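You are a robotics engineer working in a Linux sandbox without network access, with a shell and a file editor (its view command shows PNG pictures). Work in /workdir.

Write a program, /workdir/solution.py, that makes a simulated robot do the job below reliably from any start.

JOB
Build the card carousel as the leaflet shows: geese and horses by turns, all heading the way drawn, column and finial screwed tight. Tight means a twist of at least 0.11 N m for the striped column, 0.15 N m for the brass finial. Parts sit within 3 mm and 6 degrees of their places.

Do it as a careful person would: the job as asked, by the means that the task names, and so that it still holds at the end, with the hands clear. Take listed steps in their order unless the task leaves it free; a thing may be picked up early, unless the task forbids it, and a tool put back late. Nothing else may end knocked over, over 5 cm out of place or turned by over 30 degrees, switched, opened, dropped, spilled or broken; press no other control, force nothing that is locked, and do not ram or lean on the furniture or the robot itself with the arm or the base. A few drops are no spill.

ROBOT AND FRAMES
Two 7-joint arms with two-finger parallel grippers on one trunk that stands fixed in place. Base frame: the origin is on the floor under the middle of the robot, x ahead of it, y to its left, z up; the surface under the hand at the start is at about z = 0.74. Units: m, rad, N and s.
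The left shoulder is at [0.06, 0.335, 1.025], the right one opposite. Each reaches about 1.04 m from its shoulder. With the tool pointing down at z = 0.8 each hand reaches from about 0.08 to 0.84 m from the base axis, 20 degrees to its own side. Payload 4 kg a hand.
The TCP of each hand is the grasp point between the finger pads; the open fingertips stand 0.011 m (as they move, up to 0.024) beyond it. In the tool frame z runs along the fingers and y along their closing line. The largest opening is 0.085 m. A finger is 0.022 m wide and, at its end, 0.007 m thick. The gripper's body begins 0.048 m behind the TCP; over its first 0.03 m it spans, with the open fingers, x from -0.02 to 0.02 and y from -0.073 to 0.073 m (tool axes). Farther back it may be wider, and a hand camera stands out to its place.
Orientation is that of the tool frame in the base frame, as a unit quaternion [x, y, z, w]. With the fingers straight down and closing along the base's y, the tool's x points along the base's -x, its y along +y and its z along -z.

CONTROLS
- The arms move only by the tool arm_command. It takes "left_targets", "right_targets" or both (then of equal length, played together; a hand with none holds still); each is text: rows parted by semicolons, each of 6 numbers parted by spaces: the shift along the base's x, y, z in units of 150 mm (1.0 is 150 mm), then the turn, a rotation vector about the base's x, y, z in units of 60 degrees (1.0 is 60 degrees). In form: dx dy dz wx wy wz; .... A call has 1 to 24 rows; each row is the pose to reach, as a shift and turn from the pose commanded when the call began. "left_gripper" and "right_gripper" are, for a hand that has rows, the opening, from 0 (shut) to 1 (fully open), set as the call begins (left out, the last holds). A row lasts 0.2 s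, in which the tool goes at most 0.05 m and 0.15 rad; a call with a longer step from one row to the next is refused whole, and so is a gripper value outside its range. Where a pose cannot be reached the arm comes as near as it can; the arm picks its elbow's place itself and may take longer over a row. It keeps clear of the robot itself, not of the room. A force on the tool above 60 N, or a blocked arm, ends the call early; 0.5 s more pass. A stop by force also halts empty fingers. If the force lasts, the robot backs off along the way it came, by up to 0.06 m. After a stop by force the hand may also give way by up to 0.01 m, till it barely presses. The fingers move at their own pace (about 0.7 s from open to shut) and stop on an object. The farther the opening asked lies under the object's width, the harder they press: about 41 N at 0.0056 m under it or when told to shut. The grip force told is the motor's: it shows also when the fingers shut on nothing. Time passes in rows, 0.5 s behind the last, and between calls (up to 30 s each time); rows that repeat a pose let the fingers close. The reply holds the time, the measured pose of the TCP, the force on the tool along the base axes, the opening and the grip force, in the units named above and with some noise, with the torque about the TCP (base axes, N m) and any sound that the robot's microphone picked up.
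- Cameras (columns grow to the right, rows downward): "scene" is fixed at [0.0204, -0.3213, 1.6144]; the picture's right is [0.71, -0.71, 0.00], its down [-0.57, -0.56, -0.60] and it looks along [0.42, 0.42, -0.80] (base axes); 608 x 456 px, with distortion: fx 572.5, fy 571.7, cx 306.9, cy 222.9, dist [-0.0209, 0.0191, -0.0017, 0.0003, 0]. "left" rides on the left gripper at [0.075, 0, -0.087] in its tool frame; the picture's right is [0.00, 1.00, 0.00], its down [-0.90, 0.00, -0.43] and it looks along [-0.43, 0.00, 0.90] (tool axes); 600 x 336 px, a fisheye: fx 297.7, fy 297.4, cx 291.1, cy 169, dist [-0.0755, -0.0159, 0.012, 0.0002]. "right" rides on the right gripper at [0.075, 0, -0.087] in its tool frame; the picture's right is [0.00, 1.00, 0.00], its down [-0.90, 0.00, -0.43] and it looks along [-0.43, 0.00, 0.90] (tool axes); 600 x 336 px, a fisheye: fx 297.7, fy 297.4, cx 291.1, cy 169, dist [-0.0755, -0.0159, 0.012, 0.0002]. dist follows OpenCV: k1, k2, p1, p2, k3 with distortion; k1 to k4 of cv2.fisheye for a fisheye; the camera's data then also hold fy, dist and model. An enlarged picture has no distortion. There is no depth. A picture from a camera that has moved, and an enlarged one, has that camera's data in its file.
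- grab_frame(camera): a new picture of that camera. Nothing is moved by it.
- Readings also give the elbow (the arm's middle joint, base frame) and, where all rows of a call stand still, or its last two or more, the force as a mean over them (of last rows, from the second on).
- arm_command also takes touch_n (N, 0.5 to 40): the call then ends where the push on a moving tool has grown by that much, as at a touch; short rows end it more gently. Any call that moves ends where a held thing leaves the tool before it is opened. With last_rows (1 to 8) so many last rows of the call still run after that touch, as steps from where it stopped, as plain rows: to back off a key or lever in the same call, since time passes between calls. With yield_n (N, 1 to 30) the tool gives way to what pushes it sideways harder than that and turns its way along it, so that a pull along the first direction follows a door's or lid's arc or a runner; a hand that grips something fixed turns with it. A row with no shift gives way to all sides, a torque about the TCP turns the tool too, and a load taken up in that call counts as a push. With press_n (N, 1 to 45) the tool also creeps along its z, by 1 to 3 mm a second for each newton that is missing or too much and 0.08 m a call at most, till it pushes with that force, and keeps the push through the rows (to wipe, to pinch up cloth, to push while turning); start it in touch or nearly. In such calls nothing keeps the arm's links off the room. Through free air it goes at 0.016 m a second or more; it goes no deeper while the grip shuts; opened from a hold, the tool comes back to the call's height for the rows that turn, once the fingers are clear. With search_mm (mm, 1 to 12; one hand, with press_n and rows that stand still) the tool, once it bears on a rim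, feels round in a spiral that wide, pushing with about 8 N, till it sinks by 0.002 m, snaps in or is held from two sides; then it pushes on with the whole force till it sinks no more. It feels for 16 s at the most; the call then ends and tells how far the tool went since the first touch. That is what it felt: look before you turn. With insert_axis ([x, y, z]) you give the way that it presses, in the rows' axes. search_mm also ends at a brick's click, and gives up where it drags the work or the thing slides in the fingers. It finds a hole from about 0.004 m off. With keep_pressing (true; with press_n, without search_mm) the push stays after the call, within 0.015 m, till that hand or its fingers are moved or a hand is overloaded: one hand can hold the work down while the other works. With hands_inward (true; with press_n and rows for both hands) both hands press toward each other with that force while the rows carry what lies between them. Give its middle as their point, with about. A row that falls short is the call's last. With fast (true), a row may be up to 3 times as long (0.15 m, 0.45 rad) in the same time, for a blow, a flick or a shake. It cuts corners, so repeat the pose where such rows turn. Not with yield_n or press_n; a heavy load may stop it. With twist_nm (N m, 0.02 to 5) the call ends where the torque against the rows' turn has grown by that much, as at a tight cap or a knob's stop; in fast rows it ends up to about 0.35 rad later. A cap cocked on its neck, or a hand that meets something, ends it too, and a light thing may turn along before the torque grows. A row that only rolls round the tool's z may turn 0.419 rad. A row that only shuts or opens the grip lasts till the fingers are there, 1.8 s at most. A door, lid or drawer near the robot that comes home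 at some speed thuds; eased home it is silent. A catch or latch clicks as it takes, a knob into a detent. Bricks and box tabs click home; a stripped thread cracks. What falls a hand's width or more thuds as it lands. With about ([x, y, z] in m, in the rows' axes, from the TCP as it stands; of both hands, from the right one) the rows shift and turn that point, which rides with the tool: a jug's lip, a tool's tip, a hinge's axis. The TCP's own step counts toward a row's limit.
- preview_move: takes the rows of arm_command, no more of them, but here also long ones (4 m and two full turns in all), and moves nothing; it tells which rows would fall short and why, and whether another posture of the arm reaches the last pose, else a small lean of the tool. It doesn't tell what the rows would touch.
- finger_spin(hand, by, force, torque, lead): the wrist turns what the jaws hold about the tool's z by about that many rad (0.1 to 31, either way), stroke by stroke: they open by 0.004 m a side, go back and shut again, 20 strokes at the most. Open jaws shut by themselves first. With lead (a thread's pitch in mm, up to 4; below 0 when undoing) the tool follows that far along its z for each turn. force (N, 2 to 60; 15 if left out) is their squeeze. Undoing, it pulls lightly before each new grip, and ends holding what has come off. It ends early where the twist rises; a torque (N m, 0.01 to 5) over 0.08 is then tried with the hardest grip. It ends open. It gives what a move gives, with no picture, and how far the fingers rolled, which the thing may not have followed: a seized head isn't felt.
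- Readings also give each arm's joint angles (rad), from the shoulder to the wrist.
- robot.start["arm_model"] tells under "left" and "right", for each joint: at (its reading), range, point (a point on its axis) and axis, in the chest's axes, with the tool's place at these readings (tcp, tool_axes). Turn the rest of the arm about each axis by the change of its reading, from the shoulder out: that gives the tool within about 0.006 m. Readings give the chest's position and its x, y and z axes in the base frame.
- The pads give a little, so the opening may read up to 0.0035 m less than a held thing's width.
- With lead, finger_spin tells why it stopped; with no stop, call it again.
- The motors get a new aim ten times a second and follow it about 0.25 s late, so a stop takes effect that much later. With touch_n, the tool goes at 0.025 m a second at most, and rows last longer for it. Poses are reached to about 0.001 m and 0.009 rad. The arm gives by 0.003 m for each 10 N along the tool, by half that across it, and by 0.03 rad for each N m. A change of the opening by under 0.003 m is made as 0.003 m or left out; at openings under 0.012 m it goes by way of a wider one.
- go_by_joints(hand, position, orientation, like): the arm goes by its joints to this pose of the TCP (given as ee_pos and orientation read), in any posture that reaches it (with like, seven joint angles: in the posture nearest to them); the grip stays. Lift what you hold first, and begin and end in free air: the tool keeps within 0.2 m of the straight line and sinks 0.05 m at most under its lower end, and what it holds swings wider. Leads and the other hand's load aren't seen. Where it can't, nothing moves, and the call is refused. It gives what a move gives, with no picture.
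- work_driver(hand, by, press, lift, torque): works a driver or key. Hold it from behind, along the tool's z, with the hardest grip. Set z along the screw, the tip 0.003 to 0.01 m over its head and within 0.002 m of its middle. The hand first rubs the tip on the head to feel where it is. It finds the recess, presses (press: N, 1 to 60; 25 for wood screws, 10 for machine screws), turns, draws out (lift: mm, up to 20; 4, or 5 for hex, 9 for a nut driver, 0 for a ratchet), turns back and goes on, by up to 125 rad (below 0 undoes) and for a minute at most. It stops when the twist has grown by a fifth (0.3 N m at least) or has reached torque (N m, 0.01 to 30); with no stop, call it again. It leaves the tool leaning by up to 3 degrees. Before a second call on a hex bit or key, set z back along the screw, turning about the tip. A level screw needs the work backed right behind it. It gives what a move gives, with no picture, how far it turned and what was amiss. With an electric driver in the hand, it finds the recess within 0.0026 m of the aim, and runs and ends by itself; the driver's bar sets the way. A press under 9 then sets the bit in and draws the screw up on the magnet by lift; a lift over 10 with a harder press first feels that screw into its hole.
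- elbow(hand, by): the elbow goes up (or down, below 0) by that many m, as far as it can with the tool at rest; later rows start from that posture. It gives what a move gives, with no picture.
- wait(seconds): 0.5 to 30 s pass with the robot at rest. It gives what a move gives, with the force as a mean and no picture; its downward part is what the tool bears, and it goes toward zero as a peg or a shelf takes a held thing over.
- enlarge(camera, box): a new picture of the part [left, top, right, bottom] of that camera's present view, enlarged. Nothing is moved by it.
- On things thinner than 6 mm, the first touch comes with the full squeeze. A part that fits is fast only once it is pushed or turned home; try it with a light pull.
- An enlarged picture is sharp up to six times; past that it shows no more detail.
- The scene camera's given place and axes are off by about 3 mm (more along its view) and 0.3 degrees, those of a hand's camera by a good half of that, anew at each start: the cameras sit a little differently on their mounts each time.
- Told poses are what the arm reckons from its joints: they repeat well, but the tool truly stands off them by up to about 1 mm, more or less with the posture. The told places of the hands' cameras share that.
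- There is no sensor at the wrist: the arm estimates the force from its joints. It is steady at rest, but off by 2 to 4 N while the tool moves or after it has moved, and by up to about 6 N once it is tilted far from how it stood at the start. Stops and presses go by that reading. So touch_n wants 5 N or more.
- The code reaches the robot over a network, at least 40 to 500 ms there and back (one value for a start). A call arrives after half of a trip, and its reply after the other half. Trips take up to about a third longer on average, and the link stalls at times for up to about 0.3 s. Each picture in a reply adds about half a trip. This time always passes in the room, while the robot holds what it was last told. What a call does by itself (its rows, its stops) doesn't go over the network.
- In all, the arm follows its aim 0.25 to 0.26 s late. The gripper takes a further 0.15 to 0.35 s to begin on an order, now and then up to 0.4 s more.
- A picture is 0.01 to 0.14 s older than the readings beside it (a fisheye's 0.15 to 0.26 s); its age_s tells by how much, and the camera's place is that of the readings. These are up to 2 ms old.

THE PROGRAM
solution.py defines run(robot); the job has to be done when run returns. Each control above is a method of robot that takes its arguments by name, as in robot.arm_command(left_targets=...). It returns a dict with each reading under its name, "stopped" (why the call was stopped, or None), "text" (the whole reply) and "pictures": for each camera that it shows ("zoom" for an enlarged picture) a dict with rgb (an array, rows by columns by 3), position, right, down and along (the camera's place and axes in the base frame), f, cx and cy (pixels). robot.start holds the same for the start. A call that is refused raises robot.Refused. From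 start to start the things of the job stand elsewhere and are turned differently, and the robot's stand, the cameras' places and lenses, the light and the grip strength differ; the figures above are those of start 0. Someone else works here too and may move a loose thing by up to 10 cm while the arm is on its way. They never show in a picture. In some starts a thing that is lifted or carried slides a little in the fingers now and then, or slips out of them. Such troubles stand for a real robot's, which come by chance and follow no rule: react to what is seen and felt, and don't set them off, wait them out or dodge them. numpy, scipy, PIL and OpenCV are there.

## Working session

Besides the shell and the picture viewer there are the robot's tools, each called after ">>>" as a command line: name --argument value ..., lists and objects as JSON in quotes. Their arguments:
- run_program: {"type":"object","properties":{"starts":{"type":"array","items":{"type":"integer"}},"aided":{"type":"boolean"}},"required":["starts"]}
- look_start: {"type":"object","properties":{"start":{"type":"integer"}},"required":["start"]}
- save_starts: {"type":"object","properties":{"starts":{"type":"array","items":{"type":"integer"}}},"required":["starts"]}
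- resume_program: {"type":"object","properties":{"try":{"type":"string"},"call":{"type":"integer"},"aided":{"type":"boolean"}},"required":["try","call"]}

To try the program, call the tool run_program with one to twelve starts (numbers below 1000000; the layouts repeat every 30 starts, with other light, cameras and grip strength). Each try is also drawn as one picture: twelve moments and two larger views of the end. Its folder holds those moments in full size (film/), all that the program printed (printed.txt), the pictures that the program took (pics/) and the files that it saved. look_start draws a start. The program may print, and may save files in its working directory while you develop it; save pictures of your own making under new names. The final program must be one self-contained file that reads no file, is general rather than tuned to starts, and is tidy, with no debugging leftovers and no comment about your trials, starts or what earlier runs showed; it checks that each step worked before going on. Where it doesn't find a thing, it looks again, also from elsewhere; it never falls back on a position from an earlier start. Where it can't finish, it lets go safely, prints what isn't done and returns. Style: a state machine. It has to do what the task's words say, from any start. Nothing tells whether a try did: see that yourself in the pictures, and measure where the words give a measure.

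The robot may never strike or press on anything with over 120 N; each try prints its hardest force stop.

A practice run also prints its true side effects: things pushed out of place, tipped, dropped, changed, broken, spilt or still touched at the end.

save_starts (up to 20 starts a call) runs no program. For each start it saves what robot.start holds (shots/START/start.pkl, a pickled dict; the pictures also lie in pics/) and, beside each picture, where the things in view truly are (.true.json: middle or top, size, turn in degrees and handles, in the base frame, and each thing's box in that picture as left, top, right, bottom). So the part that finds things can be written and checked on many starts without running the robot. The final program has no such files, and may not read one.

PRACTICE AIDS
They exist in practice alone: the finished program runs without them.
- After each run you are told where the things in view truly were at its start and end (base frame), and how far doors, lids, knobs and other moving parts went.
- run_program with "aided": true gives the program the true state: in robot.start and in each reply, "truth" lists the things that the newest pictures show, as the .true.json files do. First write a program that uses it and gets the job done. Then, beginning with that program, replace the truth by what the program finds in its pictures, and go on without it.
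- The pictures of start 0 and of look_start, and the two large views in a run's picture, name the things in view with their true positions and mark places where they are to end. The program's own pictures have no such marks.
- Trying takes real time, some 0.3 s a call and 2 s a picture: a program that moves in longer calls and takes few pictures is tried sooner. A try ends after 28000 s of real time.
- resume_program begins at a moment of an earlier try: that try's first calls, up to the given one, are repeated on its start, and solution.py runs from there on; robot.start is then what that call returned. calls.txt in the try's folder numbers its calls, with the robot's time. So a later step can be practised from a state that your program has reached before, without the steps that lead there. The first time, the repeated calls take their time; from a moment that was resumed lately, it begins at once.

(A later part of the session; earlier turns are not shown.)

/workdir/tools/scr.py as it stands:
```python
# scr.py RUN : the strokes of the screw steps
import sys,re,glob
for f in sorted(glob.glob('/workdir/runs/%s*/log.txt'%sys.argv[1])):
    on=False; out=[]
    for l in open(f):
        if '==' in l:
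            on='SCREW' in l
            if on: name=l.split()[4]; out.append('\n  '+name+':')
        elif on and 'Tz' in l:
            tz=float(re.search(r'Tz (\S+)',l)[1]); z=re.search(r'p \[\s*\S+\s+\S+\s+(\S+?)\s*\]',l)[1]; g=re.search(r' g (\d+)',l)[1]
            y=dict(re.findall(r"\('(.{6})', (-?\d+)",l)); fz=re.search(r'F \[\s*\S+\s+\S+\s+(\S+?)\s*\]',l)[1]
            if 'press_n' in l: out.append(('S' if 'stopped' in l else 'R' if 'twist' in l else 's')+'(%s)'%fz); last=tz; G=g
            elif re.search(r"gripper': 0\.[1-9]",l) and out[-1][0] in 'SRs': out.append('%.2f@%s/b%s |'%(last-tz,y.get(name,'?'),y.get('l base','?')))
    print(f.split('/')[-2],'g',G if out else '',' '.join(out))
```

>>> run_program --starts '[139,140,141,142,143,144]' --aided true

```text
start 139: the program ran to its end; ended at 1525 s after 918 calls; force stops 0; side effects: none; picture: runs/066_start139/film.png
truly, at the start (base frame, m): carousel base middle [0.603, -0.098, 0.78], turned -89.0 degrees; plastic washer middle [0.435, 0.033, 0.759], turned -89.0 degrees; carousel deck middle [0.407, 0.179, 0.762], turned 137.0 degrees; carousel goose middle [0.582, -0.253, 0.801], turned -89.0 degrees; carousel horse middle [0.584, -0.329, 0.801], turned -89.0 degrees; carousel goose middle [0.666, -0.401, 0.801], turned -89.0 degrees; carousel horse middle [0.662, -0.252, 0.801], turned -89.0 degrees; carousel goose middle [0.664, -0.326, 0.801], turned -89.0 degrees; carousel horse middle [0.586, -0.404, 0.801], turned -89.0 degrees; striped canopy middle [0.66, 0.193, 0.773], turned 12.0 degrees; pennant flag middle [0.475, -0.354, 0.777], turned -89.0 degrees; striped column middle [0.64, 0.038, 0.814], turned -89.0 degrees; brass finial middle [0.492,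 -0.219, 0.762], turned -76.0 degrees; carousel project board middle [0.548, -0.099, 0.751], turned -89.0 degrees
truly, at the end (base frame, m): carousel base middle [0.603, -0.098, 0.78], turned -90.0 degrees; carousel deck middle [0.603, -0.098, 0.786], turned 91.0 degrees; carousel goose middle [0.551, -0.099, 0.824], turned -89.0 degrees; carousel horse middle [0.655, -0.097, 0.824], turned 90.0 degrees; carousel goose middle [0.63, -0.143, 0.824], turned 30.0 degrees; carousel horse middle [0.578, -0.144, 0.824], turned -30.0 degrees; carousel goose middle [0.629, -0.053, 0.824], turned 150.0 degrees; carousel horse middle [0.576, -0.054, 0.824], turned -150.0 degrees; striped canopy middle [0.604, -0.098, 0.896], turned -77.0 degrees; pennant flag middle [0.603, -0.111, 0.962], turned -88.0 degrees; striped column middle [0.603, -0.098, 0.865], turned -73.0 degrees; brass finial middle [0.603, -0.098, 0.933], turned 8.0 degrees; battery light bar middle [0.629, -0.665, 0.757], turned -90.0 degrees; tree layer middle [0.676, -0.665, 0.799], turned -90.0 degrees; scalloped mount middle [0.724, -0.665, 0.799], turned -90.0 degrees
The carousel is built.

start 140: the program ran to its end; ended at 1515 s after 959 calls; force stops 0; side effects: none; picture: runs/066_start140/film.png
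truly, at the start (base frame, m): carousel base middle [0.498, 0.026, 0.78], turned -90.0 degrees; plastic washer middle [0.333, 0.161, 0.759], turned -90.0 degrees; carousel deck middle [0.363, 0.281, 0.762], turned -90.0 degrees; carousel goose middle [0.473, -0.129, 0.801], turned -90.0 degrees; carousel horse middle [0.473, -0.205, 0.801], turned -90.0 degrees; carousel goose middle [0.553, -0.279, 0.801], turned -90.0 degrees; carousel horse middle [0.553, -0.13, 0.801], turned -90.0 degrees; carousel goose middle [0.553, -0.204, 0.801], turned -90.0 degrees; carousel horse middle [0.473, -0.28, 0.801], turned -90.0 degrees; striped canopy middle [0.557, 0.286, 0.773], turned 12.0 degrees; pennant flag middle [0.363, -0.227, 0.777], turned -90.0 degrees; striped column middle [0.642, 0.166, 0.755], turned 37.0 degrees; brass finial middle [0.314, -0.033, 0.762], turned 90.0 degrees; carousel project board middle [0.443, 0.026, 0.751], turned -90.0 degrees; carousel leaflet middle [0.785, 0.147, 0.873], turned -87.0 degrees
truly, at the end (base frame, m): carousel base middle [0.498, 0.026, 0.78], turned -94.0 degrees; carousel deck middle [0.497, 0.025, 0.786], turned -175.0 degrees; carousel goose middle [0.455, -0.005, 0.824], turned -55.0 degrees; carousel horse middle [0.45, 0.047, 0.824], turned -115.0 degrees; carousel goose middle [0.544, 0.003, 0.824], turned 65.0 degrees; carousel horse middle [0.54, 0.055, 0.824], turned 125.0 degrees; carousel goose middle [0.493, 0.077, 0.824], turned -175.0 degrees; carousel horse middle [0.502, -0.027, 0.824], turned 5.0 degrees; striped canopy middle [0.498, 0.025, 0.896], turned 10.0 degrees; pennant flag middle [0.499, 0.012, 0.962], turned -85.0 degrees; striped column middle [0.498, 0.026, 0.865], turned -98.0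 degrees; brass finial middle [0.498, 0.026, 0.933], turned -86.0 degrees; tree layer middle [0.576, -0.565, 0.799], turned -90.0 degrees; battery light bar middle [0.529, -0.565, 0.757], turned -90.0 degrees; scalloped mount middle [0.624, -0.565, 0.799], turned -90.0 degrees; grass layer middle [0.675, -0.565, 0.799], turned -90.0 degrees
The carousel is built.

start 141: the program ran to its end; ended at 1318 s after 956 calls; force stops 0; side effects: none; picture: runs/066_start141/film.png
truly, at the start (base frame, m): carousel base middle [0.505, -0.041, 0.78], turned -92.0 degrees; plastic washer middle [0.346, 0.1, 0.759], turned -92.0 degrees; carousel deck middle [0.337, 0.22, 0.762], turned 16.0 degrees; carousel goose middle [0.474, -0.195, 0.801], turned -92.0 degrees; carousel horse middle [0.471, -0.27, 0.801], turned -92.0 degrees; carousel goose middle [0.548, -0.348, 0.801], turned -92.0 degrees; carousel horse middle [0.554, -0.198, 0.801], turned -92.0 degrees; carousel goose middle [0.551, -0.273, 0.801], turned -92.0 degrees; carousel horse middle [0.468, -0.345, 0.801], turned -92.0 degrees; striped canopy middle [0.542, 0.223, 0.773], turned -92.0 degrees; pennant flag middle [0.361, -0.288, 0.777], turned -92.0 degrees; striped column middle [0.637, 0.046, 0.755], turned 148.0 degrees; brass finial middle [0.399, -0.223, 0.762], turned 135.0 degrees; carousel project board middle [0.45, -0.039, 0.751], turned -92.0 degrees; tree layer middle [0.576, -0.615, 0.799], turned -90.0 degrees; scalloped mount middle [0.624, -0.615, 0.799], turned -90.0 degrees
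truly, at the end (base frame, m): carousel base middle [0.466, 0.028, 0.78], turned -114.0 degrees; carousel deck middle [0.466, 0.028, 0.786], turned 85.0 degrees; carousel goose middle [0.518, 0.024, 0.824], turned 85.0 degrees; carousel horse middle [0.414, 0.032, 0.824], turned -95.0 degrees; carousel goose middle [0.444, 0.075, 0.824], turned -155.0 degrees; carousel horse middle [0.495, 0.072, 0.824], turned 147.0 degrees; carousel goose middle [0.437, -0.015, 0.824], turned -35.0 degrees; carousel horse middle [0.489, -0.018, 0.824], turned 26.0 degrees; striped canopy middle [0.466, 0.028, 0.896], turned -115.0 degrees; pennant flag middle [0.464, 0.015, 0.962], turned -99.0 degrees; striped column middle [0.466, 0.028, 0.865], turned 176.0 degrees; brass finial middle [0.466, 0.028, 0.933], turned 40.0 degrees; tree layer middle [0.576, -0.615, 0.799], turned -90.0 degrees; battery light bar middle [0.529, -0.615, 0.757], turned -90.0 degrees; scalloped mount middle [0.624, -0.615, 0.799], turned -90.0 degrees; grass layer middle [0.675, -0.615, 0.799], turned -90.0 degrees
CALIBRATE: the base is not where it was seen
The carousel is built.

start 142: the program ran to its end; ended at 1637 s after 956 calls; force stops 0; side effects: none; picture: runs/066_start142/film.png
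truly, at the start (base frame, m): carousel base middle [0.503, 0.054, 0.78], turned -91.0 degrees; plastic washer middle [0.341, 0.191, 0.759], turned -91.0 degrees; carousel deck middle [0.322, 0.315, 0.762], turned 9.0 degrees; carousel goose middle [0.476, -0.101, 0.801], turned -91.0 degrees; carousel horse middle [0.475, -0.176, 0.801], turned -91.0 degrees; carousel goose middle [0.554, -0.252, 0.801], turned -91.0 degrees; carousel horse middle [0.556, -0.103, 0.801], turned -91.0 degrees; carousel goose middle [0.555, -0.177, 0.801], turned -91.0 degrees; carousel horse middle [0.474, -0.251, 0.801], turned -91.0 degrees; striped canopy middle [0.535, 0.318, 0.773], turned -91.0 degrees; pennant flag middle [0.365, -0.197, 0.777], turned -91.0 degrees; striped column middle [0.637, 0.246, 0.755], turned -97.0 degrees; brass finial middle [0.43, -0.122, 0.762], turned -170.0 degrees; carousel project board middle [0.448, 0.054, 0.751], turned -91.0 degrees; tree layer middle [0.576, -0.515, 0.799], turned -90.0 degrees; scalloped mount middle [0.624, -0.515, 0.799], turned -90.0 degrees
truly, at the end (base frame, m): carousel base middle [0.503, 0.053, 0.78], turned -99.0 degrees; carousel deck middle [0.504, 0.053, 0.786], turned -113.0 degrees; carousel goose middle [0.462, 0.022, 0.824], turned -53.0 degrees; carousel horse middle [0.511, 0.001, 0.824], turned 7.0 degrees; carousel goose middle [0.552, 0.032, 0.824], turned 68.0 degrees; carousel horse middle [0.456, 0.073, 0.824], turned -113.0 degrees; carousel goose middle [0.498, 0.105, 0.824], turned -173.0 degrees; carousel horse middle [0.545, 0.084, 0.824], turned 127.0 degrees; striped canopy middle [0.503, 0.053, 0.896], turned -19.0 degrees; pennant flag middle [0.501, 0.041, 0.962], turned -98.0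 degrees; striped column middle [0.503, 0.053, 0.865], turned -10.0 degrees; brass finial middle [0.503, 0.053, 0.933], turned -30.0 degrees; tree layer middle [0.576, -0.515, 0.799], turned -90.0 degrees; battery light bar middle [0.529, -0.515, 0.757], turned -90.0 degrees; scalloped mount middle [0.624, -0.515, 0.799], turned -90.0 degrees; light box case middle [0.6, -0.72, 0.802], turned -90.0 degrees
The carousel is built.

start 143: the program ran to its end; ended at 1628 s after 1048 calls; force stops 0; side effects: none; picture: runs/066_start143/film.png
truly, at the start (base frame, m): carousel base middle [0.499, -0.03, 0.78], turned -89.0 degrees; plastic washer middle [0.331, 0.101, 0.759], turned -89.0 degrees; carousel deck middle [0.313, 0.21, 0.762], turned 88.0 degrees; carousel goose middle [0.478, -0.185, 0.801], turned -89.0 degrees; carousel horse middle [0.48, -0.261, 0.801], turned -89.0 degrees; carousel goose middle [0.562, -0.333, 0.801], turned -89.0 degrees; carousel horse middle [0.558, -0.184, 0.801], turned -89.0 degrees; carousel goose middle [0.56, -0.258, 0.801], turned -89.0 degrees; carousel horse middle [0.482, -0.336, 0.801], turned -89.0 degrees; striped canopy middle [0.52, 0.236, 0.773], turned -89.0 degrees; pennant flag middle [0.371, -0.286, 0.777], turned -89.0 degrees; striped column middle [0.664, 0.07, 0.755], turned -16.0 degrees; brass finial middle [0.394, -0.155, 0.762], turned -177.0 degrees; carousel project board middle [0.444, -0.031, 0.751], turned -89.0 degrees; carousel leaflet middle [0.797, 0.01, 0.873], turned -95.0 degrees; tree layer middle [0.576, -0.615, 0.799], turned -90.0 degrees
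truly, at the end (base frame, m): carousel base middle [0.494, 0.026, 0.78], turned -128.0 degrees; carousel deck middle [0.494, 0.027, 0.786], turned 8.0 degrees; carousel goose middle [0.453, -0.005, 0.824], turned -53.0 degrees; carousel horse middle [0.446, 0.046, 0.824], turned -112.0 degrees; carousel goose middle [0.487, 0.081, 0.824], turned -172.0 degrees; carousel horse middle [0.535, 0.058, 0.824], turned 128.0 degrees; carousel goose middle [0.542, 0.006, 0.824], turned 68.0 degrees; carousel horse middle [0.501, -0.022, 0.824], turned 8.0 degrees; striped canopy middle [0.494, 0.026, 0.896], turned -102.0 degrees; pennant flag middle [0.494, 0.014, 0.962], turned -89.0 degrees; striped column middle [0.494, 0.026, 0.865], turned 158.0 degrees; brass finial middle [0.494, 0.026, 0.933], turned 134.0 degrees; tree layer middle [0.576, -0.615, 0.799], turned -90.0 degrees; battery light bar middle [0.529, -0.615, 0.757], turned -90.0 degrees; scalloped mount middle [0.624, -0.615, 0.799], turned -90.0 degrees; grass layer middle [0.675, -0.615, 0.799], turned -90.0 degrees
MOUNT: the carousel is not where it was seen
FIND: the flag is not in sight
The carousel is built.

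start 144: the program ran to its end; ended at 3158 s after 1350 calls; force stops 0; side effects: none; picture: runs/066_start144/film.png
truly, at the start (base frame, m): carousel base middle [0.514, -0.046, 0.78], turned -92.0 degrees; plastic washer middle [0.352, 0.094, 0.759], turned -92.0 degrees; carousel deck middle [0.386, 0.213, 0.762], turned -92.0 degrees; carousel goose middle [0.484, -0.2, 0.801], turned -92.0 degrees; carousel horse middle [0.482, -0.275, 0.801], turned -92.0 degrees; carousel goose middle [0.56, -0.352, 0.801], turned -92.0 degrees; carousel horse middle [0.564, -0.203, 0.801], turned -92.0 degrees; carousel goose middle [0.562, -0.277, 0.801], turned -92.0 degrees; carousel horse middle [0.48, -0.35, 0.801], turned -92.0 degrees; striped canopy middle [0.548, 0.218, 0.773], turned -92.0 degrees; pennant flag middle [0.372, -0.295, 0.777], turned -92.0 degrees; striped column middle [0.646, 0.081, 0.755], turned 142.0 degrees; brass finial middle [0.376, -0.144, 0.762], turned -113.0 degrees; carousel project board middle [0.459, -0.044, 0.751], turned -92.0 degrees; carousel leaflet middle [0.785, -0.039, 0.873], turned -93.0 degrees; tree layer middle [0.576, -0.615, 0.799], turned -90.0 degrees
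truly, at the end (base frame, m): carousel base middle [0.514, -0.043, 0.78], turned -171.0 degrees; carousel deck middle [0.515, -0.043, 0.786], turned 99.0 degrees; carousel goose middle [0.463, -0.051, 0.824], turned -81.0 degrees; carousel horse middle [0.47, -0.242, 0.769], turned -146.0 degrees; carousel goose middle [0.547, -0.083, 0.824], turned 39.0 degrees; carousel horse middle [0.496, -0.091, 0.824], turned -22.0 degrees; carousel goose middle [0.533, 0.006, 0.824], turned 158.0 degrees; carousel horse middle [0.566, -0.035, 0.824], turned 100.0 degrees; striped canopy middle [0.548, 0.218, 0.773], turned -92.0 degrees; pennant flag middle [0.372, -0.295, 0.777], turned -92.0 degrees; striped column middle [0.514, -0.043, 0.865], turned -33.0 degrees; brass finial middle [0.376, -0.144, 0.762], turned -113.0 degrees; carousel project board middle [0.459, -0.044, 0.751], turned -92.0 degrees; carousel leaflet middle [0.785, -0.039, 0.873], turned -93.0 degrees; tree layer middle [0.576, -0.615, 0.799], turned -90.0 degrees; battery light bar middle [0.529, -0.615, 0.757], turned -90.0 degrees
MOUNT: the right arm did not get through: stopped in row 11 (right hand): the held thing left the tool; the commanded pose is now the measured one
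FIND: the horse is not in sight
FIND: the horse is not in sight
FIND: the horse is not in sight
FIND: the horse is not in sight
FIND: the horse is not in sight
FIND: the horse is not in sight
FIND: the horse is not in sight
FIND: the horse is not in sight
```

```bash
cd /workdir; python tools/scr.py 066 | cut -c1-330; grep -n "== \|TROUBLE\|TRUTH\|JOINTS" runs/066_start144/log.txt | awk '/TROUBLE/{f=1} f' | cut -c1-220 | head -50; ls runs/066_start144 | grep -v "^f0\|^state" | head -40
```

```text
066_start139 g 24 
  column: R(5.7) 0.02@101/b-89 | R(3.4) 0.02@-87/b-89 | R(4.3) -0.07@85/b-89 | R(4.5) 0.15@-103/b-89 | R(4.5) 0.02@69/b-89 | R(3.9) 0.16@-59/b-89 | S(-0.1) s(3.3) R(3.5) 0.23@-72/b-89 | 
  finial: R(4.5) 0.02@-97/b-89 | R(4.) -0.04@76/b-89 | R(4.1) 0.01@-111/b-89 | R(3.8) -0.11@68/b-89 | R(3.4) -0.02@-112/b-89 | R(3.7) 0.06@79/b-89 | R(3.9) 0.02@28/b-89 | S(0.3) s(3.1) S(0.6) s(4.) 0.08@14/b-89 | S(-1.2) s(2.8) S(-0.5) s(2.9) S(-0.7) s(3.2) -0.05@10/b-90 |
066_start140 g 20 
  column: R(2.2) 0.02@78/b-90 | R(4.1) -0.01@-110/b-90 | R(3.7) 0.13@62/b-90 | R(2.7) 0.01@-126/b-90 | R(5.) 0.03@46/b-90 | R(3.9) 0.13@-82/b-90 | S(-1.) s(3.1) 0.34@-94/b-90 | 
  finial: R(4.2) 0.05@-172/b-93 | R(2.6) -0.06@-1/b-93 | R(3.2) 0.03@171/b-93 | R(3.4) 0.00@-17/b-93 | R(3.7) 0.03@157/b-93 | R(3.7) 0.02@-18/b-93 | R(3.) 0.08@-67/b-93 | S(0.1) s(3.5) S(-0.6) s(3.) 0.16@-85/b-93 | S(-0.9) s(4.9) S(-0.4) s(0.4) 0.16@-86/b-94 |
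066_start141 g 44 
  column: R(4.3) 0.13@8/b-94 | R(3.3) 0.08@-180/b-94 | R(2.6) 0.06@-8/b-94 | R(3.9) -0.09@165/b-94 | S(0.4) s(3.6) R(4.5) 0.03@-23/b-94 | R(3.2) 0.13@-152/b-94 | S(0.6) s(2.5) 0.34@-175/b-105 | 
  finial: R(3.5) -0.12@-69/b-112 | R(3.5) 0.00@103/b-112 | R(4.1) -0.06@-85/b-113 | S(-0.6) s(3.7) R(4.) 0.06@87/b-113 | R(3.) 0.07@-101/b-113 | S(0.1) s(3.8) R(3.6) 0.05@80/b-113 | S(0.3) s(2.8) R(3.9) 0.28@41/b-114 |
066_start142 g 34 
  column: S(-0.3) s(3.4) R(2.9) 0.11@171/b-91 | R(3.5) 0.14@-17/b-91 | R(2.2) -0.07@155/b-91 | R(3.) 0.00@-33/b-91 | S(-0.3) s(4.6) R(4.2) 0.01@139/b-91 | R(3.3) 0.08@11/b-91 | S(0.9) s(2.8) 0.47@-2/b-92 | 
  finial: R(4.1) 0.01@-134/b-98 | R(3.4) 0.06@38/b-98 | R(4.3) 0.02@-149/b-98 | R(3.6) -0.02@24/b-98 | R(2.4) 0.07@-164/b-98 | R(3.7) -0.02@12/b-98 | S(1.3) s(2.7) 0.27@-28/b-98 | S(-0.4) s(3.2) S(0.6) s(3.5) 0.17@-29/b-99 |
066_start143 g 36 
  column: R(3.1) -0.09@10/b-89 | R(3.8) 0.17@-178/b-91 | R(4.4) -0.04@-7/b-91 | R(4.) -0.05@165/b-91 | R(4.9) 0.10@-23/b-91 | R(3.6) 0.12@-151/b-91 | S(1.1) s(2.7) 0.09@-165/b-91 | S(1.8) s(2.7) R(1.6) 0.23@179/b-106 | 
  finial: R(2.7) 0.01@25/b-117 | R(4.2) -0.14@-161/b-118 | R(3.3) -0.04@9/b-122 | R(4.1) -0.05@-179/b-124 | R(3.5) 0.03@-8/b-126 | R(3.) -0.11@171/b-127 | S(1.6) s(3.3) S(1.3) s(3.3) 0.19@138/b-127 | S(1.5) s(3.9) R(3.7) 0.26@135/b-127 |
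066_start144 g 26 
  column: R(3.8) 0.02@-142/b-98 | R(4.6) -0.15@30/b-108 | R(4.3) -0.10@-158/b-113 | R(3.6) 0.20@14/b-113 | R(2.6) 0.09@-174/b-122 | R(3.9) -0.05@59/b-134 | R(3.3) -0.17@70/b-133 | R(3.3) -0.13@51/b-131 | R(3.3) 0.21@30/b-134 | S(1.8) s(4.2) 0.01@6/b-140 | S(2.6) s(5.2) 0.30@-25/b-163 |
274:[392 1101s] !! TROUBLE the right arm did not get through: stopped in row 11 (right hand): the held thing left the tool; the commanded pose is now the measured one
275:[392 1101s] == RECOVER horse 7 t=976 previews 180
277:[394 1104s] == SURVEY horse 7 t=980 previews 180
280:[414 1137s]    TRUTH [([0.483, -0.275, 0.801], -92.0, 0), ([0.496, -0.091, 0.824], -22.0, 0), ([0.48, -0.35, 0.801], -92.0, 0), ([0.482, -0.276, 0.826], -92.0, 0), ([0.482, -0.276, 0.846], -92.0, 0), ([0.47, -0.242, 
282:[414 1143s] == FIND horse 7 t=1021 previews 198
352:[439 1418s] !! TROUBLE the horse is not in sight
353:[439 1418s] == RECOVER horse 7 t=1207 previews 222
354:[440 1434s] == SURVEY horse 7 t=1235 previews 222
355:[458 1463s]    TRUTH [([0.47, -0.242, 0.769], -146.0, 77), ([0.496, -0.091, 0.824], -22.0, 0), ([0.48, -0.35, 0.801], -92.0, 0)]
357:[458 1468s] == FIND horse 7 t=1271 previews 240
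431:[486 1747s] !! TROUBLE the horse is not in sight
432:[486 1747s] == RECOVER horse 7 t=1468 previews 264
433:[487 1768s] == SURVEY horse 7 t=1501 previews 264
435:[498 1788s]       JOINTS left go_by_joints [-0.64, 0.21, -0.01, 1.6, 0.0, 1.33, 0.8]
436:[506 1801s]    TRUTH [([0.47, -0.242, 0.769], -146.0, 77), ([0.496, -0.091, 0.824], -22.0, 0), ([0.48, -0.35, 0.801], -92.0, 0)]
438:[506 1807s] == FIND horse 7 t=1543 previews 282
508:[535 2088s] !! TROUBLE the horse is not in sight
509:[535 2088s] == RECOVER horse 7 t=1745 previews 306
510:[536 2103s] == SURVEY horse 7 t=1772 previews 306
511:[555 2134s]    TRUTH [([0.47, -0.242, 0.769], -146.0, 77), ([0.496, -0.091, 0.824], -22.0, 0), ([0.48, -0.35, 0.801], -92.0, 0)]
513:[555 2139s] == FIND horse 7 t=1814 previews 324
523:[561 2191s]       JOINTS right go_by_joints [-0.65, 0.21, -0.03, 1.6, 0.0, 1.32, 0.79]
587:[589 2436s] !! TROUBLE the horse is not in sight
588:[589 2436s] == RECOVER horse 7 t=2033 previews 350
589:[590 2455s] == SURVEY horse 7 t=2066 previews 350
590:[608 2484s]    TRUTH [([0.47, -0.242, 0.769], -146.0, 77), ([0.496, -0.091, 0.824], -22.0, 0), ([0.48, -0.35, 0.801], -92.0, 0)]
592:[608 2488s] == FIND horse 7 t=2102 previews 368
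660:[642 2774s] !! TROUBLE the horse is not in sight
661:[642 2774s] == RECOVER horse 7 t=2319 previews 392
662:[643 2790s] == SURVEY horse 7 t=2347 previews 392
664:[654 2811s]       JOINTS left go_by_joints [-0.64, 0.21, -0.01, 1.6, 0.0, 1.32, 0.79]
665:[662 2822s]    TRUTH [([0.47, -0.242, 0.769], -146.0, 77), ([0.496, -0.091, 0.824], -22.0, 0), ([0.48, -0.35, 0.801], -92.0, 0)]
667:[662 2827s] == FIND horse 7 t=2388 previews 410
739:[687 3105s] !! TROUBLE the horse is not in sight
740:[687 3105s] == RECOVER horse 7 t=2575 previews 434
741:[688 3126s] == SURVEY horse 7 t=2608 previews 434
742:[706 3155s]    TRUTH [([0.47, -0.242, 0.769], -146.0, 77), ([0.496, -0.091, 0.824], -22.0, 0), ([0.48, -0.35, 0.801], -92.0, 0)]
744:[706 3160s] == FIND horse 7 t=2646 previews 452
747:[708 3169s]       JOINTS right go_by_joints [-0.66, 0.22, -0.05, 1.6, 0.01, 1.33, 0.79]
818:[741 3459s] !! TROUBLE the horse is not in sight
819:[741 3459s] == RECOVER horse 7 t=2875 previews 480
820:[742 3475s] == SURVEY horse 7 t=2902 previews 480
821:[760 3501s]    TRUTH [([0.47, -0.242, 0.769], -146.0, 77), ([0.496, -0.091, 0.824], -22.0, 0), ([0.48, -0.35, 0.801], -92.0, 0)]
823:[760 3506s] == FIND horse 7 t=2938 previews 498
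849:[780 3652s] == PICK horse 7 t=3058 previews 514
855:[787 3672s] == MOUNT horse 7 t=3080 previews 517
866:[804 3719s] == CHECK horse 7 t=3112 previews 521
870:[813 3743s] == FIND horse 8 t=3138 previews 526
889:[820 3790s] !! TROUBLE the horse is not in sight
890:[820 3790s] == RECOVER horse 8 t=3157 previews 530
calls.txt
f100_horse_fit_best.jpg
f100_horse_fit_best.pkl
f101_horse_fit_freely.jpg
f102_horse_fit_best.jpg
f102_horse_fit_best.pkl
f103_horse_fit_best.jpg
f103_horse_fit_best.pkl
f104_horse_fit_best.jpg
f104_horse_fit_best.pkl
f105_horse_fit_best.jpg
f105_horse_fit_best.pkl
f106_horse_fit_best.jpg
f106_horse_fit_best.pkl
f107_horse_fit_best.jpg
f107_horse_fit_best.pkl
f108_horse_fit_freely.jpg
f109_horse_fit_best.jpg
f109_horse_fit_best.pkl
f110_horse_fit_best.jpg
f110_horse_fit_best.pkl
f111_horse_fit_best.jpg
f111_horse_fit_best.pkl
f112_horse_fit_best.jpg
f112_horse_fit_best.pkl
f113_horse_fit_best.jpg
f113_horse_fit_best.pkl
f114_horse_fit_best.jpg
f114_horse_fit_best.pkl
f115_horse_fit_best.jpg
f115_horse_fit_best.pkl
f116_horse_fit_best.jpg
f116_horse_fit_best.pkl
f117_horse_fit_best.jpg
f117_horse_fit_best.pkl
f118_horse_fit_best.jpg
f118_horse_fit_best.pkl
f119_horse_fit_best.jpg
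f119_horse_fit_best.pkl
f120_horse_fit_best.jpg
```

```bash
cd /workdir && cat src/45_eyes.py src/15_survey.py
```

```text
# ---------------------------------------------------------------- looking

SURVEY_STATIONS = [(0.42, 0.17, 0), (0.42, 0.17, -25), (0.58, 0.17, -30), (0.50, 0.36, -25)]  # x, |y|, tilt
GLIMPSED, SEEN, FIGURE_SEEN, WELL_SEEN = 0.33, 0.45, 0.58, 0.7  # shares of an outline that have an edge on them


class Eyes:
    """Looks with the hands' cameras, and keeps up to date where things are thought to be."""

    def __init__(self, planner):
        self.planner, self.pilot, self.hands, self.room = planner, planner.pilot, planner.hands, planner.room
        self.surveys = 0
        self.views = []  # of the last survey, each with the hand that took it

    def overlook(self):
        """Takes whole pictures of the table with the free hands, each time from other places."""
        free = [hand for hand in self.hands if not self.room.load_of(hand)]
        middle = self.room.mat.p[1] if self.room.mat else 0.0
        elsewhere = middle * EY + 0.04 * min(self.surveys, 1) * heading(2.4 * self.surveys)
        self.surveys, self.views = self.surveys + 1, []
        for hand in free:
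            sides = (hand.sense,) if len(free) == 2 else (hand.sense, -0.5 * hand.sense)
            for x, y, tilt in [(x, side * y, tilt) for side in sides for x, y, tilt in SURVEY_STATIONS]:
                choice = self.planner.station(hand, elsewhere + [x, y, 1.12], tilt * DEG)
                if choice:
                    self.pilot.travel(hand, choice[1])
                    if hand.width < FULL_OPENING - 3 * MM:
                        hand.grip(FULL_OPENING)
                    self.views.append((hand, hand.glance()))

    def read_views(self, sought):
        if not self.views:
            raise Trouble("no hand gets a view of the table")
        casts = {hand: colour_cast([view for other, view in self.views if other is hand]) for hand in dict(self.views)}
        for hand, view in self.views:
            view.set_mount(hand.mount_error)
        self.room.read(Survey([view for _, view in self.views], [casts[hand] for hand, _ in self.views]), sought)

    def calibrate(self, hand):
        """Looks at the base from all sides, to learn how the camera sits on this hand."""
        base, views, poses = self.room.parts[0], [], []
        top = base.pose.point(BASE_HEIGHT * EZ)
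        around = bearing(top - SHOULDER[hand.side]) + hand.sense * degrees(40, 321, 56)
        for yaw, tilts in zip(around, 3 * [(0, -15), (25, 12, 0)]):
            choice = self.planner.viewpoint([hand], top, 0.05, yaws=yaw + degrees(-20, 21, 10), tilts=tilts)
            if choice:
                self.pilot.travel(hand, choice[2])
                views.append(hand.look(top, BASE_RADIUS + 12 * MM))
                pose, support = find(views[-1:], base_shape, base.pose, leeway(9, 9, 7, (0.6, 0.6, 0)))
                if support < SEEN:
                    raise Trouble("the base is not where it was seen")
                poses.append(pose)
        if len(views) < 3:
            raise Trouble(f"the {hand.side} hand cannot look at the base from enough sides")
        self.room.move_carousel(Pose(at_height(hand.calibrate(views, base_shape, poses, MAT_Z).p, 0)))

    def from_two_sides(self, part, size):
        """Enlarged pictures of all within this size about a part's middle; a mounted one's carousel is measured too."""
        hands, views = self.hands, []
        while len(views) < 2:
            choice = self.planner.viewpoint(hands, part.middle, size, part, views and views[0])
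            if not choice:
                raise Trouble(f"no hand can look at the {part.kind.name}")
            _, hand, pose = choice
            self.pilot.travel(hand, pose)
            if part.mounted and not views:
                self.locate_carousel(hand)
            hands = [hand]
            views.append(hand.look(part.middle, size + (8 if part.mounted else 20) * MM))
        return views

    @staticmethod
    def fit_best(views, kind, guesses, pose, support):
        """Tries to better a fit from one guess after another, until the part is well seen."""
        for guess, spans in guesses:
            if support < WELL_SEEN:
                found = find(views, kind.shape, guess, spans, guess @ Pose(kind.middle))
                pose, support = found if found[1] > support else (pose, support)
        return pose, support

    @staticmethod
    def fit_freely(views, kind, pose, support):
        """From the best fit of a part as it ought to stand, the same or a clearly better one in any attitude."""
        spans = leeway(4, 4, 5, (8, 8, 6 if kind.period else 0))
        while True:
            free, free_support = find(views, kind.shape, pose, spans, pose @ Pose(kind.middle))
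            if free_support < support + 0.08:
                return pose, support
            pose, support = free, free_support

    def examine(self, part):
        """Measures a loose part that has been spotted; returns whether it is there."""
        kind, views = part.kind, self.from_two_sides(part, part.kind.size)
        pose, support = part.pose, 0.0
        for guesses in (kind.guesses, kind.guesses, kind.second_guesses):
            pose, support = self.fit_best(views, kind, guesses(pose), pose, support)
        pose, support = self.fit_freely(views, kind, pose, support)
        rivals = [fit(views, other.shape, pose, leeway(1, 1, 1), pose)[1] for other in FIGURES
                  if kind in FIGURES and other is not kind]
        if support < (max(FIGURE_SEEN, *rivals) if rivals else SEEN):
            return False
        part.pose = pose
        self.room.fit_leaflet_behind(part)
        return True

    def inspect(self, part):
        """Where a mounted part truly is; None if it is not seen near its seat."""
        kind, views = part.kind, self.from_two_sides(part, part.kind.size)
        lean = 6 if kind.foot else 0
        spans = leeway(2, 2, 0, (lean, lean if kind is FLAG else 0, 6 if kind.period else 0))
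        pose, support = find(views, kind.shape, part.pose, spans, part.pose @ Pose(5 * MM * EZ))
        pose, support = self.fit_freely(views, kind, pose, support)
        return pose if support > GLIMPSED else None

    @staticmethod
    def in_its_seat(views, part):
        """Fits a mounted figure, which may lean as far as its slot lets it."""
        return find(views, part.kind.shape, part.pose, leeway(1, 1, 0, (6, 0, 0)), part.pose @ Pose(5 * MM * EZ))

    def doubtful_figures(self):
        """The mounted figures that are not plainly seen to stand upright."""
        views = self.from_two_sides(self.room.mounted(COLUMN)[0], BASE_RADIUS + 10 * MM)
        fits = {part: self.in_its_seat(views, part) for part in self.room.mounted(*FIGURES)}
        return [part for part, (pose, support) in fits.items() if support < 0.4 or pose.lean > UPRIGHT]

    def missing_figures(self):
        """The figures that are not seen in their seats from any side, below the canopy."""
        room, views, figures = self.room, [], self.room.mounted(*FIGURES)
        middle, canopy = at_height(room.carousel.p, figures[0].middle[2]), room.mounted(CANOPY)[0]
        for yaw in np.array([50, 90, 130, -50, -90, -130]) * DEG:
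            choice = self.planner.viewpoint(self.hands, middle, BASE_RADIUS, yaws=yaw + degrees(-20, 21, 10),
                                            tilts=(45, 35))
            if choice:
                self.pilot.travel(*choice[1:])
                views.append(choice[1].look(middle, BASE_RADIUS + 10 * MM))
                views[-1].blind(canopy.pose.point(CANOPY.surface))
        if not views:
            raise Trouble("no hand can look under the canopy")
        riders = joined(*[moved(part.kind.shape, room.carousel.inverse() @ part.pose) for part in figures])
        room.move_carousel(find(views, riders, room.carousel, leeway(3, 3, 0, (0, 0, 60)))[0])
        return [part for part in figures if not any(self.in_its_seat([view], part)[1] > SEEN for view in views)]

    def last_look(self, hand, part):
        """Measures once more where a part is, from right above it.

        Of a flat part that is seen edge on, only the place and heading of its plane are measured.
        """
        kind, view = part.kind, hand.look(part.middle, part.kind.size + 12 * MM)
        frame = Pose(part.middle).spun(bearing(hand.pose.R[:, 1]) - np.pi / 2)
        spans = leeway(0 if kind.foot and not part.lying else 5, 5, 0, (0, 0, 4 if kind.period or part.lying else 0))
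        pose, support = find([view], kind.shape, part.pose, spans, frame)
        if support < GLIMPSED:
            raise Trouble(f"the {kind.name} is not where it was seen")
        part.pose = pose

    def look_past_load(self, hand, point, radius):
        view, load = hand.look(point, radius), self.room.load_of(hand)
        if load:
            view.blind(load.pose(view.tool).point(load.part.kind.surface))
        return view

    def locate_carousel(self, hand):
        """Measures where the carousel stands and how its deck is turned."""
        widest = self.room.widest()
        disc = self.room.carousel.shifted(widest.seat * EZ)
        view = self.look_past_load(hand, disc.point(10 * MM * EZ), CANOPY_RADIUS + 15 * MM)
        spans = leeway(9, 9, 0, (0, 0, 29 if widest is DECK else 0))
        pose, support = find([view], self.room.carousel_shape(), disc, spans)
        if support < GLIMPSED:
            raise Trouble("the carousel is not where it was seen")
        self.room.move_carousel(pose.shifted(-widest.seat * EZ))

    def sight(self, mouth):
        """Looks past the load at the carousel; mouth is where the load must go in, in the carousel's frame."""
        room, load = self.room, self.room.load
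        tool = room.carousel @ mouth @ load.grip.tool
        choice = self.planner.sighting(tool.R, at_height(room.carousel.p, mouth.p[2]))
        if not choice:
            raise Trouble(f"the carousel cannot be seen past the {load.part.kind.name}")
        self.pilot.travel(load.hand, choice[1])
        self.locate_carousel(load.hand)
        if load.part.kind not in FIGURES:
            if not self.measure_mouth(self.look_past_load(load.hand, room.carousel.point(mouth.p), 20 * MM), mouth, 3):
                raise Trouble(f"the place for the {load.part.kind.name} is not seen")

    def measure_mouth(self, view, mouth, span):
        """Corrects the carousel's place by the shaft's tip, hole or slot that the load must meet, if that is seen."""
        due = self.room.carousel @ mouth
        pose, support = find([view], self.room.load.part.kind.socket, due, leeway(span, span))
        if support > 0.5:
            self.room.move_carousel(self.room.carousel.shifted(pose.p - due.p))
        return support > 0.5

    def measure_foot(self, mouth):
        """Measures the foot of a slim load and the mouth below it, from one place."""
        load = self.room.load
        kind, view = load.part.kind, load.hand.look(load.pose().p - 8 * MM * EZ, 25 * MM)
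        self.measure_mouth(view, mouth, 1.6)
        if load.taken_lying:
            self.measure_load()
        else:
            found = find([view], kind.foot, load.pose(view.tool), leeway(12, 2.5), blank=kind.beyond_foot)
            self.note_load(view, *found)

    def measure_load(self):
        """Measures how the load sits in the fingers."""
        load, kind = self.room.load, self.room.load.part.kind
        view = load.hand.look(load.pose().point(kind.middle), kind.size + 10 * MM)
        pads = view.tool @ Pose(10 * MM * EZ)
        askew = 4 if kind.foot else 0.6
        found = find([view], kind.shape, load.pose(view.tool), leeway(4, 0.8, 2, (askew, 3, askew - 0.6)), pads)
        if found[1] < WELL_SEEN:
            slid = find([view], kind.shape, load.pose(view.tool), leeway(8, 0.8, 10, (askew, 15, askew - 0.6)), pads)
            found = slid if slid[1] > found[1] + 0.08 else found
        self.note_load(view, *found)

    def note_load(self, view, pose, support):
        if support < GLIMPSED:
            raise Trouble(f"the {self.room.load.part.kind.name} is not seen in the fingers")
        self.room.load.place_at(pose, view.tool)


# ---------------------------------------------------------------- the survey

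WORK_AREA = ((0.13, 0.97), (-0.60, 0.56))
CELL = 2 * MM
PLAIN_TINTS = [(0.07, -0.02), (0.16, -0.165), (-0.35, -0.05)]  # of paper, table and base


def above(value, limit, softness=0.05):
    return np.clip(0.5 + (value - limit) / (2 * softness), 0, 1)


def tints(rgb):
    """Lightness, and red and blue against green, all as logarithms."""
    logs = np.log(rgb + 5)
    return logs.mean(-1), logs[..., 0] - logs[..., 1], logs[..., 2] - logs[..., 1]


def colour_cast(views):
    """A camera's colour cast: the shift that lays the tints of paper, table and base on ones that it often sees."""
    rgb = np.concatenate([v.rgb[(unhidden(v) > 0) & (np.abs(v.rgb.max(2) - 165) < 85)] for v in views])
    bins = np.arange(-1.005, 1, 0.01)
    often = np.log1p(cv2.GaussianBlur(np.histogram2d(*tints(rgb)[1:], [bins, bins])[0], (0, 0), 1))
    casts = grid(0.01, 0.2 * EX, 0.2 * EY)[:, :2]
    return casts[sum(often[tuple(np.digitize(casts + tint, bins).T - 1)] for tint in PLAIN_TINTS).argmax()]


def unhidden(view):
    """1 where a whole picture shows the room, 0 at the open fingers and the dark border."""
    down, across = np.indices(view.rgb.shape[:2]) - view.middle[::-1, None, None]
    fingers = (down > 0.1 * view.f) & (np.abs(across) > 0.27 * view.f)
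    return (~fingers & (np.hypot(across, down) < 0.9 * view.f)).astype(np.float32)


def colour_layers(view, cast):
    """For each colour of the kit, how far each pixel shows it."""
    light, red, blue = tints(view.rgb)
    red, blue = red - cast[0], blue - cast[1]
    lit, glaring = above(view.rgb.max(2), 30, 10) * unhidden(view), above(view.rgb[..., 1], 235, 12)
    green = above(-red, 0.12) * above(-blue, -0.1) * above(blue, -0.25) * lit
    mat_light = np.median(light[green > 0.5]) if (green > 0.5).any() else 0.0
    layers = {
        "green": green,
        "mint": green * above(light - mat_light - 2.5 * (red + 0.23), 0.38, 0.12),
        "blue": above(blue, 0.12) * above(blue - red, 0.2),
        "red": above(red, 0.42, 0.1) * above(blue, -0.02),
        "pink": above(red, 0.16) * above(blue, -0.08),
        "white": above(-np.abs(red), -0.14) * above(-np.abs(blue), -0.13),
        "wood": above(red, 0.02) * above(-blue, 0.1),
        "yellow": above(red, -0.02) * above(-blue, 0.2 - 0.1 * glaring) * above(-blue - red, 0.02),
        "gold": above(red, -0.02) * above(-blue, 0.4, 0.12) * above(-blue - red, 0.15),
    }
    return {"any": unhidden(view), **{name: (layer * lit).astype(np.float32) for name, layer in layers.items()}}


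def any_of(layers, colours):
    return np.minimum(sum(layers[colour] for colour in colours.split()), 1)


class Patch:
    """Points of a part, of which at least a share show one of some colours (or, if not wanted, none of them)."""

    def __init__(self, colours, points, share=1.0, wanted=True):
        self.colours, self.points = colours, np.atleast_2d(points)
        self.share, self.wanted = share, wanted

    def merit(self, share):
        """From the share of its points that show the colours."""
        return 0.02 + 0.98 * np.minimum((share if self.wanted else 1 - share) / self.share, 1)


class Survey:
    """Whole pictures from several places, laid together over the work area at any height."""

    def __init__(self, views, casts):
        self.views = views
        self.layers = [colour_layers(view, cast) for view, cast in zip(views, casts)]
        self.coarse = [np.arange(low, high, 4 * CELL) for low, high in WORK_AREA]
        self.size = tuple(4 * len(axis) for axis in self.coarse)
        self.corner = np.array([low for low, _ in WORK_AREA]) - 1.5 * CELL
        self.maps = {}

    def level(self, colours, z):
        """A map over x and y of how far these colours are seen at a height."""
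        step = int(round((z - MAT_Z) / (4 * MM)))
        if (colours, step) not in self.maps:
            x, y = np.meshgrid(*self.coarse, indexing="ij")
            plane = np.stack([x, y, np.full_like(x, MAT_Z + step * 4 * MM)], -1)
            shown, seen = np.zeros((2,) + self.size, np.float32)
            for view, layers in zip(self.views, self.layers):
                at = cv2.resize(view.project(plane).astype(np.float32), self.size[::-1])
                shown += cv2.remap(any_of(layers, colours), at, None, cv2.INTER_LINEAR)
                seen += cv2.remap(layers["any"], at, None, cv2.INTER_LINEAR)
            self.maps[colours, step] = (255 * shown / np.maximum(seen, 1)).astype(np.uint8)
        return self.maps[colours, step]

    def match(self, patches, pose):
        """A map of how well the patches fit, for every shift of the pose in x and y."""
        total = np.ones(self.size, np.float32)
        for patch in patches:
            shown, seen = np.zeros((2,) + self.size, np.uint16)
            for point in pose.point(patch.points):
                offsets = np.round(point[:2] / CELL).astype(int)
                to = tuple(slice(max(-k, 0), n - max(k, 0)) for k, n in zip(offsets, self.size))
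                source = tuple(slice(max(k, 0), n - max(-k, 0)) for k, n in zip(offsets, self.size))
                shown[to] += self.level(patch.colours, point[2])[source]
                seen[to] += self.level("any", point[2])[source]
            total *= patch.merit(shown / np.maximum(seen, np.float32(0.6 * 255 * len(patch.points))))
        return total

    def search(self, patches, attitudes, likelihood=None, count=1, apart=30 * MM):
        """The best places of a part as (merit, pose), best first.

        attitudes are poses over the origin; likelihood tells of points how well the part may be there.
        """
        best, which = np.zeros(self.size, np.float32), np.zeros(self.size, int)
        for k, attitude in enumerate(attitudes):
            merit = cv2.GaussianBlur(self.match(patches, attitude), (0, 0), 0.7)
            which[merit > best] = k
            best = np.maximum(best, merit)
        places = np.dstack([*(np.indices(self.size) * CELL + self.corner[:, None, None]), np.zeros(self.size)])
        if likelihood:
            best *= likelihood(places)
        found = []
        for _ in range(count):
            cell = np.unravel_index(best.argmax(), self.size)
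            found.append((best[cell], attitudes[which[cell]].shifted(places[cell])))
            cv2.circle(best, (int(cell[1]), int(cell[0])), int(apart / CELL), 0, -1)
        return found
```

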